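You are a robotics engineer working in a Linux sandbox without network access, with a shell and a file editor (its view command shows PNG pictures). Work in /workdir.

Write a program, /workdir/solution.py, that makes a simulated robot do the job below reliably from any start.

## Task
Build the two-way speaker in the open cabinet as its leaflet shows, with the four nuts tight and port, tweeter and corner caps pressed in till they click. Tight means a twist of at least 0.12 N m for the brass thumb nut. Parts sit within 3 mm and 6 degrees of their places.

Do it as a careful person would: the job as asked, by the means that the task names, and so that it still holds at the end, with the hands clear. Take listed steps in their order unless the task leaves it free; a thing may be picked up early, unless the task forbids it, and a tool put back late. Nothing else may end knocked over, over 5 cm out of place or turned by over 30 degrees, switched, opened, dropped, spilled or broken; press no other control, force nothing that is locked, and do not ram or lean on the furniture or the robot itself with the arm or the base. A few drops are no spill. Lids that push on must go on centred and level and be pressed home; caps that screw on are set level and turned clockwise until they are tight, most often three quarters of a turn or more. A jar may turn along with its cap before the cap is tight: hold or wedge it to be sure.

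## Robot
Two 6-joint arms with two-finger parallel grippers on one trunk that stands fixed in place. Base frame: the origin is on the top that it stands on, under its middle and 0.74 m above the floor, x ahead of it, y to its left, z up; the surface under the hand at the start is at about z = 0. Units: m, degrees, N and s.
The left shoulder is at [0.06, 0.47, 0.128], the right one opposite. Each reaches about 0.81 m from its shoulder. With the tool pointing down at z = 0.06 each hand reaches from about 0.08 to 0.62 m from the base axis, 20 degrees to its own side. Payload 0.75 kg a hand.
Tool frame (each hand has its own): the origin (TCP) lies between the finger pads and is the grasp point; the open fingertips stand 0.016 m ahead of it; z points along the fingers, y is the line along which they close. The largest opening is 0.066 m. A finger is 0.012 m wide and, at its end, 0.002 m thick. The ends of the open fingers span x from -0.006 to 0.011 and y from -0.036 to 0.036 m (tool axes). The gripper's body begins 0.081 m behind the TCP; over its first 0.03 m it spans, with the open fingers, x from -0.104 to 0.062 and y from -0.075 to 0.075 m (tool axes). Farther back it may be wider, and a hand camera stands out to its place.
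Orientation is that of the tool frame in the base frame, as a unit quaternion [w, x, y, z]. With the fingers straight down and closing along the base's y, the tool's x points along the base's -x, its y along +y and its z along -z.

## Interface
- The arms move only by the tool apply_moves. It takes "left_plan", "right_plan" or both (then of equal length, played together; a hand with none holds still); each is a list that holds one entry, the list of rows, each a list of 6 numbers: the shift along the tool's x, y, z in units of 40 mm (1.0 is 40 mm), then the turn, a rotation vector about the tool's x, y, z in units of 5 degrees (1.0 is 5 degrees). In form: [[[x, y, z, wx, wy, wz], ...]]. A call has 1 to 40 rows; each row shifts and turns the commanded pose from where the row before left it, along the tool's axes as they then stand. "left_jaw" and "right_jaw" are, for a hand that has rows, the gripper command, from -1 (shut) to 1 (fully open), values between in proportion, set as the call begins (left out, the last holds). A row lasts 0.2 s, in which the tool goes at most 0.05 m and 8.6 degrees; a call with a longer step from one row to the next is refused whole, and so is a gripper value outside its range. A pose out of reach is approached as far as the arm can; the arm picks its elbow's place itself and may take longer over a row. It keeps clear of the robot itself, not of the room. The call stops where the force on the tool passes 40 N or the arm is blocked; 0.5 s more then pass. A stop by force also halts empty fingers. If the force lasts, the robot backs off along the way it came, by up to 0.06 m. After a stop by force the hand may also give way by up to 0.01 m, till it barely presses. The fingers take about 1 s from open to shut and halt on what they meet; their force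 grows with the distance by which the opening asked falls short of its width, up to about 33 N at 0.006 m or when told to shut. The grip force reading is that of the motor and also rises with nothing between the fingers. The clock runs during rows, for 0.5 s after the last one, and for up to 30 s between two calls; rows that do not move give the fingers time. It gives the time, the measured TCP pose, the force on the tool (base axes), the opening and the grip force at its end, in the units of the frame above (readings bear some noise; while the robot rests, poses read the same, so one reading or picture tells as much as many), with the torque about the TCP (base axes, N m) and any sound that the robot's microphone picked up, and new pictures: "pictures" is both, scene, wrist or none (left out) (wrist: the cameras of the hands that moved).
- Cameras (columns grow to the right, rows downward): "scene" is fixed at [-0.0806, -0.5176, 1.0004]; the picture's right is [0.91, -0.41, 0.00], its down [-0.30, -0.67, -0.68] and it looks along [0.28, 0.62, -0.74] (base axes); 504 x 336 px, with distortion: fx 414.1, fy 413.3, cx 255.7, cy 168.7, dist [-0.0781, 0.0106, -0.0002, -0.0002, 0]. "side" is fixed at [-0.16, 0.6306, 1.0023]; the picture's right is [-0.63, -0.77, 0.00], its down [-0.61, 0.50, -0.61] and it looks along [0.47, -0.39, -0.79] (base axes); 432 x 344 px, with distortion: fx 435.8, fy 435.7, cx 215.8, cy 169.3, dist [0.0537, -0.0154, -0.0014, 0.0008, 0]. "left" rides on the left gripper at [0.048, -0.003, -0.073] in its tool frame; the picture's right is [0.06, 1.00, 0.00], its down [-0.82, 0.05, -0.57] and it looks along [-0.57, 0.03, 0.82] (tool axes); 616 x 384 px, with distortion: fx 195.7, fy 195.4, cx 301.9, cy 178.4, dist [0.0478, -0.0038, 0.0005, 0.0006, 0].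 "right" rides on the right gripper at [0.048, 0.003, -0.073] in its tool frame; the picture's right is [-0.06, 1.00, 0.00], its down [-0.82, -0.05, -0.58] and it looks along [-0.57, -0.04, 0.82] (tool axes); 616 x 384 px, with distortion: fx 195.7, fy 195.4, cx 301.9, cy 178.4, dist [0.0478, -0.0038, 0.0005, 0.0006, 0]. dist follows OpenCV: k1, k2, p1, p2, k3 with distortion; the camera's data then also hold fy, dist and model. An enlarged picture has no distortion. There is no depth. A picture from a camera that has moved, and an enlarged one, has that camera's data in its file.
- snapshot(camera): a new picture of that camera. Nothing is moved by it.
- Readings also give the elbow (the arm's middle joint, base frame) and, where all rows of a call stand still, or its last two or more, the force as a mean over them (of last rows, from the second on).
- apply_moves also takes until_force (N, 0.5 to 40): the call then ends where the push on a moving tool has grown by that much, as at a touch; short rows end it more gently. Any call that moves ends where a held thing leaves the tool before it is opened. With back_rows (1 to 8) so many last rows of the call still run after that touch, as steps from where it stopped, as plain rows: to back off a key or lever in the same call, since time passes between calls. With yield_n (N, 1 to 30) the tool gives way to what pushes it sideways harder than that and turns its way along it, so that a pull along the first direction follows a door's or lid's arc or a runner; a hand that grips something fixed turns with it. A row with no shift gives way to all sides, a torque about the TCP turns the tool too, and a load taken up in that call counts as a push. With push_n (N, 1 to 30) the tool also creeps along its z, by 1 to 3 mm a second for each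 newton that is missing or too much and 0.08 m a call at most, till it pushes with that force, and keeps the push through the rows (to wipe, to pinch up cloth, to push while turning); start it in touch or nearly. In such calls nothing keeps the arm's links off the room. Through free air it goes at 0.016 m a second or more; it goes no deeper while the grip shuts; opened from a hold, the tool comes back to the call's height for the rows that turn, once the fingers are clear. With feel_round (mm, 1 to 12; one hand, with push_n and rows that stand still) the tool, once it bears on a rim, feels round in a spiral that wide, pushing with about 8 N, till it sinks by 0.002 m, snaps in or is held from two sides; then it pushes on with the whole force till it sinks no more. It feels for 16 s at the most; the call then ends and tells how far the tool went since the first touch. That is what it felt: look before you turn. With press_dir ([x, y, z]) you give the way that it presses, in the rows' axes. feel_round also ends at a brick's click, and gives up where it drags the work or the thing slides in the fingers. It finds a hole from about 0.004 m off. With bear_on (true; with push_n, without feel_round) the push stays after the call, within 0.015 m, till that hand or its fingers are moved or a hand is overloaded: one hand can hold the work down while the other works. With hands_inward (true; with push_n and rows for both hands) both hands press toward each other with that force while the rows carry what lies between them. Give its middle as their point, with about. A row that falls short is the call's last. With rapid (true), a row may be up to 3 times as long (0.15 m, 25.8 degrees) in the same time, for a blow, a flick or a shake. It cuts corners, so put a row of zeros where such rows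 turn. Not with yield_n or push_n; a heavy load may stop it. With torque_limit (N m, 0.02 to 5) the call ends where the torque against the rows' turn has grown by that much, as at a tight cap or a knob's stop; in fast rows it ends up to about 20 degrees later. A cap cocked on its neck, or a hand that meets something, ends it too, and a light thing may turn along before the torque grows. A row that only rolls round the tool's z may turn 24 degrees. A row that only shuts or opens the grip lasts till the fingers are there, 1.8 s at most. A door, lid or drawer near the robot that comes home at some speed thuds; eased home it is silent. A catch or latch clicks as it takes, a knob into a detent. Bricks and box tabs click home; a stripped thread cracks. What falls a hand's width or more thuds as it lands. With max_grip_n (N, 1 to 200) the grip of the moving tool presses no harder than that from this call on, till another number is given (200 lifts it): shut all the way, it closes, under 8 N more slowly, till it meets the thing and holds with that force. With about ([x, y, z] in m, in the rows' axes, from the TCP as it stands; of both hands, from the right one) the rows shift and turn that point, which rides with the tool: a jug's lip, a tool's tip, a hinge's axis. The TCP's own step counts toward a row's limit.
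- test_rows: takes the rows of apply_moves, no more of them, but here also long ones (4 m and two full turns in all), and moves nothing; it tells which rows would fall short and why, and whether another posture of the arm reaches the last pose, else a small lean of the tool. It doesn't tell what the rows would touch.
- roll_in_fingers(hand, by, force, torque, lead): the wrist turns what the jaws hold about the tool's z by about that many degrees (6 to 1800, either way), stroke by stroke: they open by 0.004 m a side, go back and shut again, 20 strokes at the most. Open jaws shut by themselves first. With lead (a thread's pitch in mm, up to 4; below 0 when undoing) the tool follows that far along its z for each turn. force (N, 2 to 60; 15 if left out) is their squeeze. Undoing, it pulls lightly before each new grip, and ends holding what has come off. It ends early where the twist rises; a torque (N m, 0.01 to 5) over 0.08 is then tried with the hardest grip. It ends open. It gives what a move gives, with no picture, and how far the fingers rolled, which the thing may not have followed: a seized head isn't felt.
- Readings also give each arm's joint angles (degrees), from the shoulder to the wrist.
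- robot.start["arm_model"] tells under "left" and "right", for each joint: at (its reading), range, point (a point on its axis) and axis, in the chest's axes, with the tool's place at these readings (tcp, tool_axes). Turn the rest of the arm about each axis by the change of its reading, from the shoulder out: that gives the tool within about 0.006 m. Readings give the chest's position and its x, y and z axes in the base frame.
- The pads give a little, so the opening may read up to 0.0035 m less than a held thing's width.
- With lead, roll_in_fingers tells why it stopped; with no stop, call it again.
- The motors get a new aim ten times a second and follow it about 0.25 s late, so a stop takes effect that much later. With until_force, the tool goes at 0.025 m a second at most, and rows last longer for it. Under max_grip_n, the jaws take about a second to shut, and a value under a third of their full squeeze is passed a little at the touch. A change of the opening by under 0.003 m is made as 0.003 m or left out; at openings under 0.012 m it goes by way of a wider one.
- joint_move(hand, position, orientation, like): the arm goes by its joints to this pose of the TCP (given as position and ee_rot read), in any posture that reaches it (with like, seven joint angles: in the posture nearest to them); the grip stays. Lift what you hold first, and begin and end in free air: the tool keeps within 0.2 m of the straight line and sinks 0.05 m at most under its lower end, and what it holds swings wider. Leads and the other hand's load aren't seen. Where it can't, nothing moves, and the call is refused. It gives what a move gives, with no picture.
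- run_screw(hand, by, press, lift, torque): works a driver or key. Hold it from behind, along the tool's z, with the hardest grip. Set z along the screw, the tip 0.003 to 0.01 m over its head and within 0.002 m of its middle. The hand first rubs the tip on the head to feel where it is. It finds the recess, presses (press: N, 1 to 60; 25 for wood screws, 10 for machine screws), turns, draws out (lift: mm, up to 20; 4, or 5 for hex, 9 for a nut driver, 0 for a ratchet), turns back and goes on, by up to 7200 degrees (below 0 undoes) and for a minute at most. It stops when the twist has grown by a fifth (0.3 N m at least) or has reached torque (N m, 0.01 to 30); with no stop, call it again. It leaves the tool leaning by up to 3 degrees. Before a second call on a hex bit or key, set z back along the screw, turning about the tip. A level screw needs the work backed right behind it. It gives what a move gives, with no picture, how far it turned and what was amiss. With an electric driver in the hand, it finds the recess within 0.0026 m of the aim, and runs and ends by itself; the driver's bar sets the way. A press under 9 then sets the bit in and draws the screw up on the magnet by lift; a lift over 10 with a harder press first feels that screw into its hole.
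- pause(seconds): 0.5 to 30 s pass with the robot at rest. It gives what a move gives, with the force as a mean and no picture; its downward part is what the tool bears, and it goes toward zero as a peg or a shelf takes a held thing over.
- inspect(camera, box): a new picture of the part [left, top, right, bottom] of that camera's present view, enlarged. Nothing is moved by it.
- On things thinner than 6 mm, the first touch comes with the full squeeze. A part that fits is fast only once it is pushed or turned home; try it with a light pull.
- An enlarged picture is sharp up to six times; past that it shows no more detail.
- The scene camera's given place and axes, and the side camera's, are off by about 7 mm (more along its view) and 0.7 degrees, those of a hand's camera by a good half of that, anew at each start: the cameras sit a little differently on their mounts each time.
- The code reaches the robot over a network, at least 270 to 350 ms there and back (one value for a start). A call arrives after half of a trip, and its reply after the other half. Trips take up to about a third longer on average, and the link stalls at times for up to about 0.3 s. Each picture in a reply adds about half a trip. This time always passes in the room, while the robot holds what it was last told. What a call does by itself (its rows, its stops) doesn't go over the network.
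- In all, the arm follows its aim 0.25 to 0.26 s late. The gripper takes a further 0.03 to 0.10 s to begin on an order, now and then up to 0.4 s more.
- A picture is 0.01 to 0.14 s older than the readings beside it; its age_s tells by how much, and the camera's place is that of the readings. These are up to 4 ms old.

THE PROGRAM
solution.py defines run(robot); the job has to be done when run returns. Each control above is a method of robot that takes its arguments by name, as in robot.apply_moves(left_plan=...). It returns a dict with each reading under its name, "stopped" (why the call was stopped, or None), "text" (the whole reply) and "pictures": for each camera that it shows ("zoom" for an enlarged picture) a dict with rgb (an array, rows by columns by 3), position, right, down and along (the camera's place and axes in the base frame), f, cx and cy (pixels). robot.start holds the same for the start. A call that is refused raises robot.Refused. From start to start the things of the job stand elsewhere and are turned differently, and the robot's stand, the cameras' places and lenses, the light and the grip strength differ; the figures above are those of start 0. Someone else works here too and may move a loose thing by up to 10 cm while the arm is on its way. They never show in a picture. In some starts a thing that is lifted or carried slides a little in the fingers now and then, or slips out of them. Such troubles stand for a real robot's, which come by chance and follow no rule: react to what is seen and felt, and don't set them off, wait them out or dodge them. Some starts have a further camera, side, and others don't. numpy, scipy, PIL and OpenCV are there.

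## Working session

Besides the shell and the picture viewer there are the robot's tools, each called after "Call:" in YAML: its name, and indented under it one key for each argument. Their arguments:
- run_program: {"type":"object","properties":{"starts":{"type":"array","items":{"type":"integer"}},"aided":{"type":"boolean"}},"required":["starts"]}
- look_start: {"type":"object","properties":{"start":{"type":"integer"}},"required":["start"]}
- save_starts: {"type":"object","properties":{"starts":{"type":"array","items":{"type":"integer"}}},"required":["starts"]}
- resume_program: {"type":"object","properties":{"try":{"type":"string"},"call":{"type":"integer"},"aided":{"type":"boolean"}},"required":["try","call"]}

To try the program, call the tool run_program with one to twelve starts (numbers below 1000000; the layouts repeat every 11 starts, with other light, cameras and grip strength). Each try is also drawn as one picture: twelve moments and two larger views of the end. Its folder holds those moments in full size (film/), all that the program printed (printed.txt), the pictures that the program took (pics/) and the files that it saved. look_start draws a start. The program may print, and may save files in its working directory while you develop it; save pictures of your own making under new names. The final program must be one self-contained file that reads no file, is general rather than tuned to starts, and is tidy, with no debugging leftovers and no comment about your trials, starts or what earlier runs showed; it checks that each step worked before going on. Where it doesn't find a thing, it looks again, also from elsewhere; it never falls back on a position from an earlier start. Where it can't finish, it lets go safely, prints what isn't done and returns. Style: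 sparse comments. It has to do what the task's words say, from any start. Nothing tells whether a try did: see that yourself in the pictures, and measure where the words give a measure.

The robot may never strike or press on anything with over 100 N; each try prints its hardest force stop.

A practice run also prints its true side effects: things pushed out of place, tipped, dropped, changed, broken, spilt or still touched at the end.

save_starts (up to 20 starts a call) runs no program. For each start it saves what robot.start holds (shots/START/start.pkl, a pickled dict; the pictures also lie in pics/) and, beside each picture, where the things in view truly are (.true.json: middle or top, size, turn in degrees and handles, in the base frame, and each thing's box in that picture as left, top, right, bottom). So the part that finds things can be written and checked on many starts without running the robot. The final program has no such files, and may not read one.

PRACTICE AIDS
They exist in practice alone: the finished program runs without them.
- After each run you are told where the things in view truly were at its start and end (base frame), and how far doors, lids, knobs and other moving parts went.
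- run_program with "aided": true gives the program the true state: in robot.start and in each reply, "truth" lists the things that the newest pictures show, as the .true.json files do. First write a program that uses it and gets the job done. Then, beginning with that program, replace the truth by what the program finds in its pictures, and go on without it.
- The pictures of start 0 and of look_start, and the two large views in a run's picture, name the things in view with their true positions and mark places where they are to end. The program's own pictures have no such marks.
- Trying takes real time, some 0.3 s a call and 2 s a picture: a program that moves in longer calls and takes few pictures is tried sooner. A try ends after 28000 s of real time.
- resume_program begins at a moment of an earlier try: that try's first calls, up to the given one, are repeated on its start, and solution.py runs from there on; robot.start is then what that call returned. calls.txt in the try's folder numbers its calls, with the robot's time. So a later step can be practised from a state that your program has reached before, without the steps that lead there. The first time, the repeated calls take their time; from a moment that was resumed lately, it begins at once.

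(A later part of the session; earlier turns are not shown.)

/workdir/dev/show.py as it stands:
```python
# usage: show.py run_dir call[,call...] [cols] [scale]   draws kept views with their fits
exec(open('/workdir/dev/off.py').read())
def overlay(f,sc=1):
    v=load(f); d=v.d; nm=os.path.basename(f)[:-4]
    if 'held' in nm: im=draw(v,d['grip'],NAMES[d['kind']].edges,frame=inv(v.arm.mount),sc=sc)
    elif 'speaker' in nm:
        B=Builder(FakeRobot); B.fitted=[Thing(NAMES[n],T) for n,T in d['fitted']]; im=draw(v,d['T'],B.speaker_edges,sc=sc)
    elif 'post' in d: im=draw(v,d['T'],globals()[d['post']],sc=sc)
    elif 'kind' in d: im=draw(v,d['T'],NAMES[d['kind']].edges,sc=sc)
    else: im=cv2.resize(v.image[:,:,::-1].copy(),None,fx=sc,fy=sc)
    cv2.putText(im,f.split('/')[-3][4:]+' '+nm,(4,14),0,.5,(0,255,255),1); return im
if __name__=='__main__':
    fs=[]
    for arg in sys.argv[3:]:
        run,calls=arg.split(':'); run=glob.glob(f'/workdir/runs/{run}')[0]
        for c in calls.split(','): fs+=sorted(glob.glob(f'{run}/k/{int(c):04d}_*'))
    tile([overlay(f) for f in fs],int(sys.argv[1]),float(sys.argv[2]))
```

Call:
run_program:
  starts: [22,25,26,27,28,29,31,32]

```text
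start 22: the program ran to its end; ended at 1720 s after 971 calls; force stops 0; side effects: none; picture: runs/023_start22/film.png
truly, at the start (base frame, m): open speaker cabinet middle [0.378, 0.306, 0.049], turned -92.0 degrees; crossover board middle [0.084, 0.141, 0.013], turned 17.0 degrees; wooden brace middle [0.478, 0.625, 0.015], turned -180.0 degrees; damping block middle [0.257, 0.179, 0.015], turned 60.0 degrees; damping block middle [0.483, 0.115, 0.015], turned -120.0 degrees; speaker baffle middle [0.395, 0.513, 0.022], turned -92.0 degrees; square woofer middle [0.373, 0.147, 0.028], turned -95.0 degrees; orange washer middle [0.178, 0.181, 0.003], turned -175.0 degrees; orange washer middle [0.283, -0.08, 0.003], turned -157.0 degrees; orange washer middle [0.177, 0.016, 0.003], turned -62.0 degrees; orange washer middle [0.168, 0.132, 0.003], turned 95.0 degrees; port tube middle [0.363, 0.009, 0.024], turned 180.0 degrees; dome tweeter middle [0.344, -0.078, 0.014], turned 179.0 degrees; brass thumb nut middle [0.312, -0.002, 0.006], turned 174.0 degrees; grey corner cap middle [0.203, 0.334, 0.007], turned -37.0 degrees; brass thumb nut middle [0.226, 0.079, 0.006], turned -62.0 degrees
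truly, at the end (base frame, m): open speaker cabinet middle [0.375, 0.307, 0.049], turned -91.0 degrees; crossover board middle [0.327, 0.309, 0.026], turned 88.0 degrees; wooden brace middle [0.387, 0.307, 0.063], turned 89.0 degrees; damping block middle [0.436, 0.332, 0.024], turned -91.0 degrees; damping block middle [0.434, 0.28, 0.024], turned -91.0 degrees; speaker baffle middle [0.375, 0.307, 0.094], turned -91.0 degrees; square woofer middle [0.334, 0.307, 0.075], turned -91.0 degrees; orange washer middle [0.296, 0.27, 0.094], turned 32.0 degrees; port tube middle [0.436, 0.273, 0.073], turned 148.0 degrees; dome tweeter middle [0.437, 0.333, 0.089], turned -137.0 degrees; brass thumb nut middle [0.373, 0.345, 0.103], turned -93.0 degrees; grey corner cap middle [0.477, 0.364, 0.096], turned 53.0 degrees; brass thumb nut middle [0.296, 0.27, 0.103], turned -149.0 degrees; grey corner cap middle [0.474, 0.244, 0.096], turned -178.0 degrees; brass thumb nut middle [0.297, 0.346, 0.103], turned 104.0 degrees; grey corner cap middle [0.274, 0.249, 0.096], turned -105.0 degrees
DONE

start 25: the program ran to its end; ended at 2678 s after 1406 calls; force stops 0; side effects: none; picture: runs/023_start25/film.png
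truly, at the start (base frame, m): open speaker cabinet middle [0.406, 0.183, 0.049], turned -90.0 degrees; crossover board middle [0.202, 0.359, 0.013], turned -153.0 degrees; wooden brace middle [0.563, 0.507, 0.015], turned 59.0 degrees; damping block middle [0.474, 0.033, 0.015], turned 69.0 degrees; damping block middle [0.14, 0.085, 0.015], turned 20.0 degrees; speaker baffle middle [0.405, 0.351, 0.026], turned -89.0 degrees; square woofer middle [0.35, 0.009, 0.028], turned -166.0 degrees; orange washer middle [0.103, -0.143, 0.003], turned 89.0 degrees; orange washer middle [0.163, -0.088, 0.003], turned 15.0 degrees; orange washer middle [0.354, -0.085, 0.003], turned 7.0 degrees; orange washer middle [0.471, -0.172, 0.003], turned -69.0 degrees; port tube middle [0.299, -0.101, 0.024], turned -99.0 degrees; dome tweeter middle [0.607, -0.099, 0.014], turned 11.0 degrees; brass thumb nut middle [0.442, -0.057, 0.006], turned 88.0 degrees; grey corner cap middle [0.236, 0.452, 0.007], turned -10.0 degrees; brass thumb nut middle [0.536, -0.09, 0.006], turned 170.0 degrees
truly, at the end (base frame, m): open speaker cabinet middle [0.408, 0.181, 0.049], turned -90.0 degrees; crossover board middle [0.36, 0.181, 0.026], turned 90.0 degrees; wooden brace middle [0.42, 0.18, 0.063], turned -90.0 degrees; damping block middle [0.468, 0.156, 0.024], turned -90.0 degrees; damping block middle [0.468, 0.208, 0.024], turned 90.0 degrees; speaker baffle middle [0.407, 0.182, 0.094], turned -90.0 degrees; square woofer middle [0.367, 0.181, 0.075], turned 180.0 degrees; orange washer middle [0.329, 0.143, 0.094], turned 44.0 degrees; orange washer middle [0.33, 0.219, 0.094], turned 45.0 degrees; orange washer middle [0.405, 0.219, 0.094], turned 142.0 degrees; orange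 washer middle [0.405, 0.144, 0.094], turned -10.0 degrees; port tube middle [0.469, 0.15, 0.073], turned -83.0 degrees; dome tweeter middle [0.469, 0.21, 0.089], turned 58.0 degrees; brass thumb nut middle [0.405, 0.22, 0.103], turned -148.0 degrees; grey corner cap middle [0.308, 0.241, 0.096], turned -56.0 degrees; brass thumb nut middle [0.405, 0.144, 0.103], turned -160.0 degrees
TROUBLE 19 the place of the corner cap is out of reach

start 26: the program ran to its end; ended at 2795 s after 1501 calls; force stops 0; side effects: none; picture: runs/023_start26/film.png
truly, at the start (base frame, m): open speaker cabinet middle [0.36, 0.19, 0.049], turned -90.0 degrees; crossover board middle [0.161, 0.248, 0.013], turned -158.0 degrees; wooden brace middle [0.455, 0.469, 0.015], turned -8.0 degrees; damping block middle [0.181, 0.151, 0.015], turned 109.0 degrees; damping block middle [0.617, -0.112, 0.015], turned 161.0 degrees; speaker baffle middle [0.358, 0.349, 0.026], turned -89.0 degrees; square woofer middle [0.341, 0.039, 0.028], turned 177.0 degrees; orange washer middle [0.266, -0.169, 0.003], turned 6.0 degrees; orange washer middle [0.257, -0.104, 0.003], turned 25.0 degrees; orange washer middle [0.263, 0.054, 0.003], turned 153.0 degrees; orange washer middle [0.491, -0.075, 0.003], turned 130.0 degrees; port tube middle [0.435, -0.127, 0.024], turned 30.0 degrees; dome tweeter middle [0.186, 0.061, 0.014], turned 168.0 degrees; brass thumb nut middle [0.43, 0.054, 0.006], turned -122.0 degrees; grey corner cap middle [0.274, 0.515, 0.007], turned -4.0 degrees; brass thumb nut middle [0.149, -0.15, 0.006], turned 70.0 degrees
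truly, at the end (base frame, m): open speaker cabinet middle [0.361, 0.191, 0.049], turned -90.0 degrees; crossover board middle [0.314, 0.19, 0.026], turned 90.0 degrees; wooden brace middle [0.373, 0.191, 0.063], turned -89.0 degrees; damping block middle [0.42, 0.218, 0.024], turned -90.0 degrees; damping block middle [0.421, 0.166, 0.024], turned -90.0 degrees; speaker baffle middle [0.361, 0.191, 0.094], turned -90.0 degrees; square woofer middle [0.321, 0.191, 0.075], turned -179.0 degrees; orange washer middle [0.36, 0.153, 0.094], turned -168.0 degrees; port tube middle [0.423, 0.159, 0.073], turned 30.0 degrees; dome tweeter middle [0.423, 0.219, 0.089], turned 153.0 degrees; brass thumb nut middle [0.283, 0.229, 0.103], turned -122.0 degrees; grey corner cap middle [0.272, 0.473, 0.007], turned -15.0 degrees; brass thumb nut middle [0.359, 0.229, 0.103], turned 162.0 degrees; grey corner cap middle [0.324, 0.478, 0.007], turned -155.0 degrees; brass thumb nut middle [0.359, 0.153, 0.103], turned -46.0 degrees; grey corner cap middle [0.261, 0.25, 0.096], turned 80.0 degrees
TROUBLE 17 the corner cap could not be lined up with its place

start 27: the program ran to its end; ended at 2383 s after 1284 calls; force stops 1, the hardest at 40 N; side effects: none; picture: runs/023_start27/film.png
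truly, at the start (base frame, m): open speaker cabinet middle [0.367, 0.201, 0.049], turned -95.0 degrees; crossover board middle [0.183, 0.079, 0.013], turned -109.0 degrees; wooden brace middle [0.506, 0.476, 0.015], turned 79.0 degrees; damping block middle [0.451, 0.011, 0.015], turned -91.0 degrees; damping block middle [0.483, -0.071, 0.015], turned 180.0 degrees; speaker baffle middle [0.264, 0.445, 0.026], turned -168.0 degrees; square woofer middle [0.306, 0.042, 0.028], turned 90.0 degrees; orange washer middle [0.155, 0.225, 0.003], turned -145.0 degrees; orange washer middle [0.392, 0.053, 0.003], turned -114.0 degrees; orange washer middle [0.321, -0.126, 0.003], turned 48.0 degrees; orange washer middle [0.505, -0.159, 0.003], turned 16.0 degrees; port tube middle [0.56, -0.065, 0.024], turned 93.0 degrees; dome tweeter middle [0.259, -0.137, 0.014], turned -92.0 degrees; brass thumb nut middle [0.389, 0.005, 0.006], turned 81.0 degrees; grey corner cap middle [0.143, 0.328, 0.007], turned -120.0 degrees; brass thumb nut middle [0.414, -0.08, 0.006], turned 84.0 degrees
truly, at the end (base frame, m): open speaker cabinet middle [0.366, 0.203, 0.049], turned -95.0 degrees; crossover board middle [0.318, 0.208, 0.026], turned -95.0 degrees; wooden brace middle [0.378, 0.202, 0.063], turned -95.0 degrees; damping block middle [0.428, 0.224, 0.024], turned -95.0 degrees; damping block middle [0.423, 0.172, 0.024], turned -95.0 degrees; speaker baffle middle [0.367, 0.202, 0.094], turned -95.0 degrees; square woofer middle [0.326, 0.206, 0.075], turned 175.0 degrees; orange washer middle [0.286, 0.172, 0.094], turned -179.0 degrees; orange washer middle [0.369, 0.24, 0.094], turned -161.0 degrees; orange washer middle [0.361, 0.165, 0.094], turned 85.0 degrees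; port tube middle [0.426, 0.165, 0.073], turned 117.0 degrees; dome tweeter middle [0.431, 0.225, 0.089], turned -83.0 degrees; brass thumb nut middle [0.286, 0.172, 0.103], turned -21.0 degrees; grey corner cap middle [0.272, 0.272, 0.096], turned -86.0 degrees; brass thumb nut middle [0.368, 0.24, 0.103], turned -139.0 degrees; grey corner cap middle [0.261, 0.152, 0.096], turned 19.0 degrees
DONE

start 28: the program ran to its end; ended at 2619 s after 1412 calls; force stops 1, the hardest at 43 N; side effects: none; picture: runs/023_start28/film.png
truly, at the start (base frame, m): open speaker cabinet middle [0.36, 0.19, 0.049], turned -90.0 degrees; crossover board middle [0.056, 0.12, 0.013], turned -69.0 degrees; wooden brace middle [0.474, 0.505, 0.015], turned 21.0 degrees; damping block middle [0.485, 0.044, 0.015], turned -108.0 degrees; damping block middle [0.386, -0.143, 0.015], turned -149.0 degrees; speaker baffle middle [0.268, 0.355, 0.026], turned -89.0 degrees; square woofer middle [0.381, 0.012, 0.028], turned -93.0 degrees; orange washer middle [0.18, -0.072, 0.003], turned -63.0 degrees; orange washer middle [0.16, 0.025, 0.003], turned -75.0 degrees; orange washer middle [0.212, -0.033, 0.003], turned 27.0 degrees; orange washer middle [0.497, -0.161, 0.003], turned 108.0 degrees; port tube middle [0.542, -0.078, 0.024], turned 75.0 degrees; dome tweeter middle [0.634, -0.11, 0.014], turned -90.0 degrees; brass thumb nut middle [0.165, 0.095, 0.006], turned -171.0 degrees; grey corner cap middle [0.46, 0.308, 0.007], turned 150.0 degrees; brass thumb nut middle [0.306, -0.104, 0.006], turned 69.0 degrees
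truly, at the end (base frame, m): open speaker cabinet middle [0.379, 0.207, 0.049], turned -93.0 degrees; crossover board middle [0.331, 0.21, 0.026], turned -93.0 degrees; wooden brace middle [0.39, 0.207, 0.063], turned -93.0 degrees; damping block middle [0.441, 0.231, 0.024], turned -93.0 degrees; damping block middle [0.437, 0.178, 0.024], turned -93.0 degrees; speaker baffle middle [0.38, 0.206, 0.094], turned -93.0 degrees; square woofer middle [0.339, 0.209, 0.075], turned -94.0 degrees; orange washer middle [0.38, 0.244, 0.095], turned 56.0 degrees; orange washer middle [0.304, 0.249, 0.094], turned -49.0 degrees; orange washer middle [0.299, 0.173, 0.094], turned -35.0 degrees; orange washer middle [0.375, 0.169, 0.095], turned -163.0 degrees; port tube middle [0.44, 0.171, 0.073], turned 73.0 degrees; dome tweeter middle [0.443, 0.231, 0.089], turned -48.0 degrees; brass thumb nut middle [0.3, 0.173, 0.103], turned -123.0 degrees; grey corner cap middle [0.46, 0.308, 0.007], turned 150.0 degrees; brass thumb nut middle [0.306, -0.104, 0.006], turned 69.0 degrees
TROUBLE 13 the thumb nut would not go in

start 29: the program ran to its end; ended at 13 s after 7 calls; force stops 0; side effects: none; picture: runs/023_start29/film.png
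truly, at the start (base frame, m): open speaker cabinet middle [0.335, 0.198, 0.049], turned -89.0 degrees; crossover board middle [0.108, 0.225, 0.013], turned -178.0 degrees; wooden brace middle [0.448, 0.514, 0.015], turned -135.0 degrees; damping block middle [0.65, -0.076, 0.015], turned 93.0 degrees; damping block middle [0.441, -0.107, 0.015], turned -90.0 degrees; speaker baffle middle [0.335, 0.366, 0.026], turned -94.0 degrees; square woofer middle [0.248, 0.034, 0.028], turned 82.0 degrees; orange washer middle [0.093, 0.004, 0.003], turned -88.0 degrees; orange washer middle [0.423, -0.053, 0.003], turned -139.0 degrees; orange washer middle [0.486, 0.099, 0.003], turned 165.0 degrees; orange washer middle [0.151, 0.115, 0.003], turned 144.0 degrees; port tube middle [0.357, -0.113, 0.024], turned -92.0 degrees; dome tweeter middle [0.439, 0.018, 0.014], turned -104.0 degrees; brass thumb nut middle [0.559, -0.125, 0.006], turned 18.0 degrees; grey corner cap middle [0.119, 0.305, 0.007], turned -10.0 degrees; brass thumb nut middle [0.5, -0.023, 0.006], turned 180.0 degrees
truly, at the end (base frame, m): open speaker cabinet middle [0.335, 0.198, 0.049], turned -89.0 degrees; crossover board middle [0.108, 0.225, 0.013], turned -178.0 degrees; wooden brace middle [0.448, 0.514, 0.015], turned -135.0 degrees; damping block middle [0.65, -0.076, 0.015], turned 93.0 degrees; damping block middle [0.441, -0.107, 0.015], turned -90.0 degrees; speaker baffle middle [0.335, 0.366, 0.026], turned -94.0 degrees; square woofer middle [0.248, 0.034, 0.028], turned 82.0 degrees; orange washer middle [0.093, 0.004, 0.003], turned -88.0 degrees; orange washer middle [0.423, -0.053, 0.003], turned -139.0 degrees; orange washer middle [0.486, 0.099, 0.003], turned 165.0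 degrees; orange washer middle [0.151, 0.115, 0.003], turned 144.0 degrees; port tube middle [0.357, -0.113, 0.024], turned -92.0 degrees; dome tweeter middle [0.439, 0.018, 0.014], turned -104.0 degrees; brass thumb nut middle [0.559, -0.125, 0.006], turned 18.0 degrees; grey corner cap middle [0.119, 0.305, 0.007], turned -10.0 degrees; brass thumb nut middle [0.5, -0.023, 0.006], turned 180.0 degrees
EXC

start 31: the program ran to its end; ended at 2242 s after 1237 calls; force stops 0; side effects: none; picture: runs/023_start31/film.png
truly, at the start (base frame, m): open speaker cabinet middle [0.363, 0.187, 0.049], turned -91.0 degrees; crossover board middle [0.169, 0.126, 0.013], turned -155.0 degrees; wooden brace middle [0.407, 0.505, 0.015], turned -1.0 degrees; damping block middle [0.47, 0.069, 0.015], turned -93.0 degrees; damping block middle [0.473, -0.184, 0.015], turned 99.0 degrees; speaker baffle middle [0.392, 0.36, 0.024], turned -86.0 degrees; square woofer middle [0.327, 0.034, 0.028], turned -94.0 degrees; orange washer middle [0.252, -0.067, 0.003], turned -16.0 degrees; orange washer middle [0.391, -0.068, 0.003], turned 52.0 degrees; orange washer middle [0.035, -0.07, 0.003], turned -39.0 degrees; orange washer middle [0.246, -0.01, 0.003], turned -128.0 degrees; port tube middle [0.126, -0.033, 0.024], turned -129.0 degrees; dome tweeter middle [0.67, -0.062, 0.014], turned 49.0 degrees; brass thumb nut middle [0.419, 0.009, 0.006], turned 117.0 degrees; grey corner cap middle [0.136, 0.266, 0.007], turned -161.0 degrees; brass thumb nut middle [0.141, 0.04, 0.006], turned 54.0 degrees
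truly, at the end (base frame, m): open speaker cabinet middle [0.359, 0.191, 0.049], turned -92.0 degrees; crossover board middle [0.311, 0.194, 0.026], turned -93.0 degrees; wooden brace middle [0.371, 0.191, 0.063], turned -92.0 degrees; damping block middle [0.42, 0.215, 0.024], turned -92.0 degrees; damping block middle [0.417, 0.163, 0.024], turned 87.0 degrees; speaker baffle middle [0.36, 0.191, 0.094], turned -92.0 degrees; square woofer middle [0.32, 0.193, 0.075], turned -92.0 degrees; port tube middle [0.421, 0.156, 0.073], turned -146.0 degrees; dome tweeter middle [0.423, 0.216, 0.089], turned 138.0 degrees; brass thumb nut middle [0.359, 0.229, 0.103], turned -175.0 degrees; grey corner cap middle [0.257, 0.135, 0.096], turned 138.0 degrees; brass thumb nut middle [0.283, 0.232, 0.103], turned 66.0 degrees; grey corner cap middle [0.457, 0.127, 0.096], turned -63.0 degrees; brass thumb nut middle [0.356, 0.153, 0.103], turned -31.0 degrees; grey corner cap middle [0.262, 0.255, 0.096], turned -79.0 degrees; brass thumb nut middle [0.28, 0.156, 0.103], turned -124.0 degrees
DONE

start 32: the program ran to its end; ended at 2053 s after 1120 calls; force stops 0; side effects: none; picture: runs/023_start32/film.png
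truly, at the start (base frame, m): open speaker cabinet middle [0.378, 0.242, 0.049], turned -93.0 degrees; crossover board middle [0.101, 0.162, 0.013], turned -27.0 degrees; wooden brace middle [0.494, 0.545, 0.015], turned 156.0 degrees; damping block middle [0.479, 0.124, 0.015], turned -98.0 degrees; damping block middle [0.49, 0.05, 0.015], turned -90.0 degrees; speaker baffle middle [0.369, 0.422, 0.026], turned -91.0 degrees; square woofer middle [0.374, 0.097, 0.028], turned -83.0 degrees; orange washer middle [0.287, 0.037, 0.003], turned 67.0 degrees; orange washer middle [0.372, -0.127, 0.003], turned 143.0 degrees; orange washer middle [0.265, -0.105, 0.003], turned 96.0 degrees; orange washer middle [0.396, 0.015, 0.003], turned -135.0 degrees; port tube middle [0.479, -0.017, 0.024], turned 53.0 degrees; dome tweeter middle [0.155, -0.14, 0.014], turned -126.0 degrees; brass thumb nut middle [0.179, 0.357, 0.006], turned 52.0 degrees; grey corner cap middle [0.208, 0.273, 0.007], turned 106.0 degrees; brass thumb nut middle [0.272, 0.138, 0.006], turned 95.0 degrees
truly, at the end (base frame, m): open speaker cabinet middle [0.378, 0.244, 0.049], turned -92.0 degrees; crossover board middle [0.33, 0.245, 0.026], turned -92.0 degrees; wooden brace middle [0.389, 0.244, 0.063], turned 88.0 degrees; damping block middle [0.438, 0.267, 0.024], turned -92.0 degrees; damping block middle [0.436, 0.217, 0.024], turned 88.0 degrees; speaker baffle middle [0.378, 0.244, 0.094], turned -92.0 degrees; square woofer middle [0.337, 0.245, 0.075], turned -2.0 degrees; orange washer middle [0.302, 0.285, 0.094], turned 79.0 degrees; orange washer middle [0.375, 0.206, 0.094], turned -179.0 degrees; orange washer middle [0.377, 0.282, 0.094], turned -160.0 degrees;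 orange washer middle [0.3, 0.209, 0.094], turned 146.0 degrees; port tube middle [0.439, 0.21, 0.073], turned 82.0 degrees; dome tweeter middle [0.441, 0.27, 0.089], turned -128.0 degrees; brass thumb nut middle [0.302, 0.285, 0.103], turned 49.0 degrees; grey corner cap middle [0.276, 0.188, 0.096], turned 13.0 degrees; brass thumb nut middle [0.299, 0.209, 0.103], turned 5.0 degrees
DONE
```

```bash
cd /workdir; sort -k2 -n /tmp/mem.txt | tail -1; echo; cat runs/023_start29/log.txt | tail -14 | cut -c1-200; for s in 22 25 26 27 28 31 32; do echo "=== start $s $(grep '=== state' runs/023_start$s/log.txt | tail -1)"; grep -E "~|SETBACK|NOT SEATED|not in|not tight|TROUBLE" runs/023_start$s/log.txt | grep -vE "torque|'snap'" | cut -c1-130 | sed -E 's/ [0-9]+s\]/]/' | awk '{k=$0; sub(/^\[[0-9]+\]/,"",k); if(c[k]++<3) printf "%s; ", $0} END{print ""; for(k in c) if(c[k]>3) print "   x" c[k], k}'; done
```

```text
00:53 1362 2622 0.07

                        ~~~~~~~~~^^
  File "solution.py", line 1773, in prepare
    self.calibrate()
    ~~~~~~~~~~~~~~^^
  File "solution.py", line 995, in calibrate
    self.sight_cabinet(arm, sightings)
    ~~~~~~~~~~~~~~~~~~^^^^^^^^^^^^^^^^
  File "solution.py", line 1012, in sight_cabinet
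    self.travel(arm, T, opening=(66, 30, 66, 48)[number % 4], pictures="wrist")
    ~~~~~~~~~~~^^^^^^^^^^^^^^^^^^^^^^^^^^^^^^^^^^^^^^^^^^^^^^^^^^^^^^^^^^^^^^^^
  File "solution.py", line 939, in travel
    raise Setback(f"the {arm.side} arm was stopped on its way")
<run_path>.Setback: the left arm was stopped on its way

=== start 22 [970 1715s] === state cap wall 2132
[210] not in; 
=== start 25 [1136 2180s] === state cap wall 2503
[425] not in; [548] not in; [1017] SETBACK the corner cap could not be lined up with its place; [1105] not in; [1150] SETBACK the place of the corner cap is out of reach; [1175] SETBACK the place of the corner cap is out of reach; [1200] SETBACK the place of the corner cap is out of reach; [1399] TROUBLE the place of the corner cap is out of reach; 
   x4  not in
   x10  SETBACK the place of the corner cap is out of reach
=== start 26 [1034 1890s] === state cap wall 2246
[472]   ~ apply_moves {'stopped': 'stopped in row 7 (right hand): the held thing left the tool; the commanded pose is now the; [472] SETBACK the washer slipped out of the fingers; [507]   ~ apply_moves {'stopped': 'stopped in row 4 (right hand): the held thing left the tool; the commanded pose is now the; [507] SETBACK the washer slipped out of the fingers; [540] not in; [557] not in; [624] not in; [1068] SETBACK the corner cap could not be lined up with its place; [1113] SETBACK the corner cap could not be lined up with its place; [1161] SETBACK the corner cap could not be lined up with its place; [1494] TROUBLE the corner cap could not be lined up with its place; 
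   x10  SETBACK the corner cap could not be lined up with its place
   x4  not in
=== start 27 [1283 2378s] === state cap wall 2857
[69]   ~ apply_moves {'stopped': 'stopped in row 7 (left hand): the held thing left the tool; the commanded pose is now the m; [69] SETBACK the crossover slipped out of the fingers; [594] not in; [1010] SETBACK the corner cap could not be lined up with its place; [1055] SETBACK the corner cap could not be lined up with its place; [1100] SETBACK the corner cap could not be lined up with its place; [1251] not in; 
=== start 28 [679 1292s] === state nut wall 1282
[230]   ~ apply_moves {'stopped': 'stopped in row 4 (left hand): the held thing left the tool; the commanded pose is now the ; [230] SETBACK the baffle slipped out of the fingers; [693]   ~ apply_moves {'stopped': 'stopped in row 7 (left hand): the held thing left the tool; the commanded pose is now the; [693] SETBACK the thumb nut slipped out of the fingers; [775]   ~ apply_moves {'stopped': 'stopped in row 1 (left hand): the held thing left the tool; the commanded pose is now the; [778] not tight [0.08, 0.12, 0.15, 0.19, 0.18, -0.04, 0.12, 0.16, 0.01, -0.02, -0.01, 0.03]; [786] NOT SEATED False; [797]   ~ apply_moves {'stopped': 'stopped in row 24 (left hand): the force on the tool passed its limit at 43 N (the readin; [798] SETBACK the thumb nut did not come to sit in its place; [876] not in; [887] not in; [904] not in; [917] SETBACK the thumb nut would not go in; [982] SETBACK the thumb nut would not go in; [1053] SETBACK the thumb nut would not go in; [1405] TROUBLE the thumb nut would not go in; 
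   x32  not in
   x8  SETBACK the thumb nut would not go in
=== start 31 [1236 2236s] === state cap wall 2618
[70] SETBACK the crossover hangs askew in the fingers; [258] not in; [271] not in; [291] not in; [295] SETBACK the brace hangs askew in the fingers; 
   x6  not in
=== start 32 [1119 2048s] === state cap wall 2425
[788] not in; 
```

```bash
cd /workdir && head -12 runs/023_start29/log.txt | cut -c1-420; cat runs/023_start29/calls.txt; echo; awk -F'[][ ]' '$2>=1034 && $2<=1070' runs/023_start26/log.txt | grep -v "  settle" | cut -c1-130; echo; awk -F'[][ ]' '$2>=985 && $2<=1012' runs/023_start27/log.txt | grep -E "speaker|watch|post" | cut -c1-130;  echo; awk -F'[][ ]' '$2>=990 && $2<=1018' runs/023_start25/log.txt | grep -E "speaker|watch|post" | cut -c1-130
```

```text
[4 5s] cal left 0 fingers 0.95 cab 0.96 236
[4 5s] adj 0.38 [337.8  213.39   0.  ] -87.55
[6 9s] cal left 1 fingers 0.91 cab 0.98 215
[6 9s] adj 0.94 [337.9 213.5   0. ] -87.68
[7 13s]   ~ apply_moves {'stopped': 'stopped in row 8 (left hand): the arm was blocked (hand on the other arm); the commanded pose is now the measured one'}
[7 13s] Traceback (most recent call last):
  File "solution.py", line 1825, in run
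    try: main(Spy(robot))
         ~~~~^^^^^^^^^^^^
  File "solution.py", line 1831, in main
    B = Builder(robot); B.prepare(); save_state(B, 'survey')
                        ~~~~~~~~~^^
1 0.2 s snapshot
2 0.8 s snapshot
3 5.4 s apply_moves
4 6.3 s inspect
5 9.2 s apply_moves
6 10.1 s inspect
7 12.7 s apply_moves

[1034 1890s] seat both 1.0 [ 0.78 -0.25  0.  ] 0.87 [ 1.04 -0.23 -1.31]
[1034 1890s] seat corner cap 1.0 38 [ 0.78 -0.25  0.  ] [ 0.  0. -0.]
[1034 1890s] === state cap wall 2246
[1036 1897s] sight corner cap 0.92 35 [0.3  0.38 0.15]
[1040 1904s] take corner cap left spin 15.0 pitch 0.0 room 28.05 miss 0.84 high 0.43
[1041 1906s] shut 16.8 33.0
[1044 1908s] held corner cap 1.0 21 [0.66 0.2  0.17] [ 0.04  0.27 -0.  ]
[1046 1917s] held corner cap 1.0 21 [-0.    0.01  0.02] [-0.01  0.03  0.  ]
[1047 1917s] speaker 0.88 21 [ 0.29  0.7  -0.  ] [ 0.    0.   -0.32]
[1048 1917s] watch 5 0.83 173 [0.4 0.1 0. ] [ 0.   -0.   -0.01]
[1050 1924s] speaker 0.96 201 [-0.02  0.17 -0.  ] [-0.    0.   -0.14]
[1052 1929s] held corner cap 1.0 21 [-0.01  0.   -0.  ] [-0.02 -0.01  0.  ]
[1053 1929s] speaker 0.91 20 [ 0.31  0.42 -0.  ] [ 0.   0.  -0.2]
[1054 1929s] watch 5 0.76 162 [ 0.04 -0.13  0.  ] [ 0.   -0.    0.13]
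[1056 1936s] speaker 0.95 198 [-0.14  0.16 -0.  ] [-0.    0.   -0.13]
[1058 1941s] held corner cap 1.0 21 [-0.28 -0.03 -0.65] [-0.22 -1.61 -0.  ]
[1059 1941s] speaker 0.95 20 [ 0.22  0.43 -0.  ] [ 0.    0.   -0.16]
[1060 1941s] watch 5 0.77 161 [ 0.13 -0.15  0.  ] [ 0.   -0.    0.14]
[1062 1948s] speaker 0.96 202 [-0.17  0.06 -0.  ] [ 0.    0.   -0.16]
[1064 1953s] held corner cap 1.0 21 [ 0.09 -0.02 -0.2 ] [-0.05 -0.54  0.  ]
[1065 1953s] speaker 0.95 20 [ 0.23  0.52 -0.  ] [ 0.    0.   -0.07]
[1066 1953s] watch 5 0.77 161 [ 0.18 -0.08  0.  ] [ 0.   -0.    0.16]
[1068 1960s] speaker 0.93 196 [-0.38  0.24 -0.  ] [ 0.    0.   -0.18]
[1068 1960s] SETBACK the corner cap could not be lined up with its place

[989 1854s] speaker 0.73 22 [ 0.37  0.85 -0.  ] [ 0.    0.   -0.27]
[990 1854s] watch 5 0.77 276 [0.23 0.64 0.01] [ 0.    0.   -0.44]
[992 1861s] speaker 0.91 202 [ 0.09 -0.34  0.01] [0.  0.  0.2]
[995 1867s] speaker 0.77 23 [ 0.13  0.83 -0.  ] [ 0.    0.   -0.02]
[996 1867s] watch 5 0.79 282 [-0.09  0.33  0.01] [ 0.   0.  -0.2]
[998 1874s] speaker 0.9 199 [0.2  0.02 0.01] [0.   0.   0.23]
[1001 1880s] speaker 0.77 23 [ 0.    0.46 -0.  ] [ 0.   0.  -0.1]
[1002 1880s] watch 5 0.78 280 [-0.19 -0.05  0.01] [ 0.    0.   -0.23]
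[1004 1887s] speaker 0.9 201 [-0.07 -0.33  0.01] [0.   0.   0.22]
[1007 1893s] speaker 0.76 22 [ 0.08  0.66 -0.  ] [ 0.    0.   -0.05]
[1008 1893s] watch 5 0.78 278 [0.08 0.38 0.01] [ 0.    0.   -0.19]
[1010 1900s] speaker 0.91 201 [-0.06 -0.44  0.01] [0.   0.   0.17]

[996 1932s] speaker 0.55 23 [ 0.19 -0.33 -0.01] [0.   0.   0.36]
[997 1932s] watch 5 0.64 81 [ 0.41  0.51 -0.  ] [-0.   -0.   -0.26]
[999 1940s] speaker 0.92 212 [-0.34 -0.46 -0.  ] [0.   0.   0.14]
[1002 1946s] speaker 0.67 24 [ 0.19  0.18 -0.  ] [ 0.    0.   -0.41]
[1003 1946s] watch 5 0.69 92 [ 0.26  0.34 -0.  ] [-0.   -0.   -0.15]
[1005 1953s] speaker 0.93 215 [-0.29 -0.25 -0.  ] [0.   0.   0.14]
[1008 1959s] speaker 0.67 24 [ 0.29  0.08 -0.  ] [ 0.    0.   -0.39]
[1009 1959s] watch 5 0.71 96 [ 0.41  0.3  -0.  ] [-0.   -0.   -0.08]
[1011 1966s] speaker 0.93 213 [-0.4  -0.38 -0.  ] [0.   0.   0.08]
[1014 1972s] speaker 0.65 24 [ 0.26  0.31 -0.  ] [ 0.    0.   -0.38]
[1015 1972s] watch 5 0.72 96 [ 0.39  0.43 -0.  ] [-0.  -0.  -0.1]
[1017 1979s] speaker 0.93 215 [-0.2  -0.57 -0.  ] [0.   0.   0.11]
```

```bash
cd /workdir && awk -F'[][ ]' '$2>=690 && $2<=890' runs/023_start28/log.txt | grep -vE "  settle|shut|sight " | cut -c1-170
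```

```text
[692 1319s] held thumb nut 1.0 42 [-0.02  0.22  0.28] [-0.05  0.1  -0.  ]
[693 1322s]   ~ apply_moves {'stopped': 'stopped in row 7 (left hand): the held thing left the tool; the commanded pose is now the measured one'}
[693 1322s] SETBACK the thumb nut slipped out of the fingers
[696 1328s] identify thumb nut [(2.65, array([121.,  97.]))]
[698 1330s] watch 5 0.79 229 [ 0.09  0.03 -0.  ] [ 0.   -0.    0.19]
[700 1334s] speaker 0.86 268 [-0.08 -0.39  0.  ] [-0.    0.   -0.33]
[706 1346s] take thumb nut left spin 270.0 pitch 0.0 room 40.58 miss 0.7 high -0.17
[710 1351s] held thumb nut 0.86 37 [ 0.54  0.12 -1.27] [-0.1   0.89  0.  ]
[712 1356s] held thumb nut 0.88 38 [ 0.11  0.02 -0.16] [ 0.01 -0.12 -0.  ]
[713 1356s] speaker 0.84 63 [-0.04  0.02 -0.  ] [ 0.    0.   -0.05]
[714 1356s] post 1.0 32 [0.81 0.74 0.  ]
[725 1377s] lower 4.6 [0.29 0.97 3.03] [0.1, -0.4, 5.6] 19.7
[726 1377s] held thumb nut 0.88 38 [ 0.06 -0.03 -0.07] [-0.02 -0.04 -0.  ]
[727 1379s] lower 2.3 [0.3  0.66 2.24] [-0.2, -0.8, 3.1] 19.7
[730 1386s] stroke 0 False [-1.65  0.42  3.98]
[735 1398s] stroke 1 False [-0.69 -0.4  -0.43]
[739 1409s] stroke 2 False [-0.34 -0.62 -0.9 ]
[743 1420s] stroke 3 False [-0.02 -1.47 -1.42]
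[747 1430s] stroke 4 False [-0.23 -1.19 -1.73]
[751 1441s] stroke 5 False [-0.49 -1.16 -2.09]
[755 1452s] stroke 6 False [-0.45 -1.4  -2.65]
[759 1462s] stroke 7 False [-0.5  -1.2  -3.24]
[762 1467s]   ~ apply_moves {'stopped': 'stopped in row 6 (left hand): the torque grew by the amount asked; the commanded pose is now the measured one'}
[764 1471s] stroke 8 True [ 4.09  1.76 -0.08]
[775 1484s]   ~ apply_moves {'stopped': 'stopped in row 1 (left hand): the held thing left the tool; the commanded pose is now the measured one'}
[778 1488s] not tight [0.08, 0.12, 0.15, 0.19, 0.18, -0.04, 0.12, 0.16, 0.01, -0.02, -0.01, 0.03]
[781 1497s] stroke 9 False [-1.07 -0.97 -2.14]
[785 1502s] speaker 0.64 43 [-20.57  17.56   0.  ] [ 0.   -0.   -4.87]
[786 1502s] seat both 0.67 [ 0.03  0.33 -0.  ] 0.89 [-0.28 -0.57 -1.57]
[786 1502s] seat thumb nut 0.89 33 [-0.28 -0.57 -1.57] [ 0.44 -1.08 -0.  ]
[786 1502s] NOT SEATED False
[797 1591s]   ~ apply_moves {'stopped': 'stopped in row 24 (left hand): the force on the tool passed its limit at 43 N (the readings are from after the stop); the command
[798 1592s] SETBACK the thumb nut did not come to sit in its place
[801 1594s] identify thumb nut []
[803 1596s] identify thumb nut []
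[805 1598s] identify thumb nut []
[807 1600s] identify thumb nut []
[832 1653s] leaflet 0.49 80 [555.21 170.33  -0.29] 0.18
[832 1653s] identify thumb nut [(3.0, array([256., -90.])), (2.84, array([ 307., -105.]))]
[832 1653s] identify corner cap [(2.93, array([445., 383.])), (2.89, array([330., 511.])), (2.84, array([200., 250.])), (2.84, array([461., 308.]))]
[834 1656s] watch 5 0.81 303 [ 2.81  0.24 -0.  ] [ 0. -0.  1.]
[836 1660s] speaker 0.84 261 [-0.03 -0.15  0.  ] [-0.    0.   -0.13]
[843 1677s] take thumb nut right spin 60.0 pitch 0.0 room 18.89 miss 0.28 high -0.8
[847 1682s] held thumb nut 1.0 41 [-0.18  0.16  0.55] [ 0.29  0.31 -0.  ]
[849 1686s] held thumb nut 0.98 40 [-0.06 -0.01  0.08] [-0.14  0.36  0.  ]
[851 1690s] set down thumb nut [170.15  30.49   0.16]
[863 1718s] take thumb nut left spin 195.0 pitch 0.0 room 47.54 miss 1.17 high 1.25
[867 1723s] held thumb nut 1.0 42 [0.17 0.16 0.32] [-0.25  0.16  0.  ]
[869 1728s] held thumb nut 1.0 42 [-0.   -0.02  0.03] [-0.08 -0.14  0.  ]
[870 1728s] speaker 0.84 61 [ 0.14 -0.18 -0.  ] [ 0.    0.   -0.06]
[871 1728s] post 1.0 32 [1.4  0.42 0.  ]
[876 1739s] lower 4.6 [-0.11  0.53  5.5 ] [-1.0, 0.8, 17.8] 19.7
[876 1739s] not in
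[880 1745s] held thumb nut 0.95 41 [0.34 0.01 0.56] [-0.24 -0.16  0.  ]
[881 1745s] speaker 0.84 61 [-1.37 -0.15 -0.  ] [0. 0. 0.]
[882 1745s] post 1.0 32 [1.37 0.41 0.  ]
[887 1756s] lower 4.6 [1.22 0.4  6.17] [-1.1, 0.0, 17.7] 19.7
[887 1756s] not in
```

```bash
cd /workdir && python3 dev/show.py 3 .8 023_start28:692,702,712,785,786,871; sed -n '758,799p' runs/023_start28/calls.txt | tr '\n' ';' | sed 's/ apply_moves//g'; echo; awk -F'[][ ]' '$2>=786 && $2<=799' runs/023_start28/log.txt | cut -c1-170; cat runs/023_start*/log.txt runs/021_start*/log.txt | grep -E "tight" | cut -d']' -f2- | tr '\n' ' '
```

```text
758 1458.7 s;759 1462.5 s;760 1464.2 s;761 1465.5 s;762 1467.4 s;763 1468.9 s;764 1470.6 s;765 1472.3 s;766 1473.6 s;767 1474.7 s;768 1475.8 s;769 1477.0 s;770 1478.1 s;771 1479.2 s;772 1480.3 s;773 1481.4 s;774 1482.8 s;775 1484.5 s;776 1485.7 s;777 1486.8 s;778 1488.0 s;779 1491.5 s;780 1493.1 s;781 1496.9 s;782 1498.4 s;783 1499.9 s;784 1502.0 s;785 1502.4 s snapshot;786 1503.1 s inspect;787 1512.4 s;788 1521.1 s;789 1530.2 s;790 1539.2 s;791 1548.2 s;792 1555.7 s;793 1564.5 s;794 1573.5 s;795 1576.1 s;796 1585.1 s;797 1590.7 s;798 1592.3 s;799 1593.4 s;
[786 1502s] seat both 0.67 [ 0.03  0.33 -0.  ] 0.89 [-0.28 -0.57 -1.57]
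[786 1502s] seat thumb nut 0.89 33 [-0.28 -0.57 -1.57] [ 0.44 -1.08 -0.  ]
[786 1502s] NOT SEATED False
[797 1591s]   ~ apply_moves {'stopped': 'stopped in row 24 (left hand): the force on the tool passed its limit at 43 N (the readings are from after the stop); the command
[798 1592s] SETBACK the thumb nut did not come to sit in its place
 tight [0.15, 0.23, 0.31]  tight [0.22, 0.27]  tight [0.23, 0.26]  tight [0.3, 0.21]  tight [0.19, 0.14, 0.16, 0.3]  tight [0.29, 0.25]  tight [0.24, 0.26]  tight [0.15, 0.26, 0.31]  tight [0.33, 0.35]  tight [0.2, 0.23, 0.28]  tight [0.27, 0.21]  tight [0.15, 0.18, 0.28]  tight [0.17, 0.31]  tight [0.03, 0.1, 0.2, 0.2, 0.28]  tight [0.31, 0.29]  tight [0.24, 0.29]  tight [0.09, 0.23, 0.26]  not tight [0.08, 0.12, 0.15, 0.19, 0.18, -0.04, 0.12, 0.16, 0.01, -0.02, -0.01, 0.03]  tight [0.21, 0.17, 0.06, 0.11, 0.25, 0.29]  tight [0.16, 0.14, 0.13, 0.19, 0.26]  tight [0.32, 0.29]  tight [0.33, 0.28]  tight [0.18, 0.07, 0.16, 0.26, 0.32]  tight [0.21, 0.16, 0.11, 0.1, 0.24, 0.31]  tight [0.3, 0.34]  tight [0.3, 0.34]  tight [0.15, 0.21, 0.24]  tight [0.24, 0.17, 0.14, 0.29, 0.33]  tight [0.2, 0.22, 0.3]  tight [0.23, 0.32]  tight [0.13, 0.12, 0.22, 0.26]  tight [0.32, 0.26]  tight [0.17, 0.25, 0.31]  tight [0.02, 0.15, 0.25, 0.27]  tight [0.17, 0.24, 0.28]  tight [0.25, 0.3]  tight [0.22, 0.23]  tight [0.09, 0.14, 0.33] 
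```

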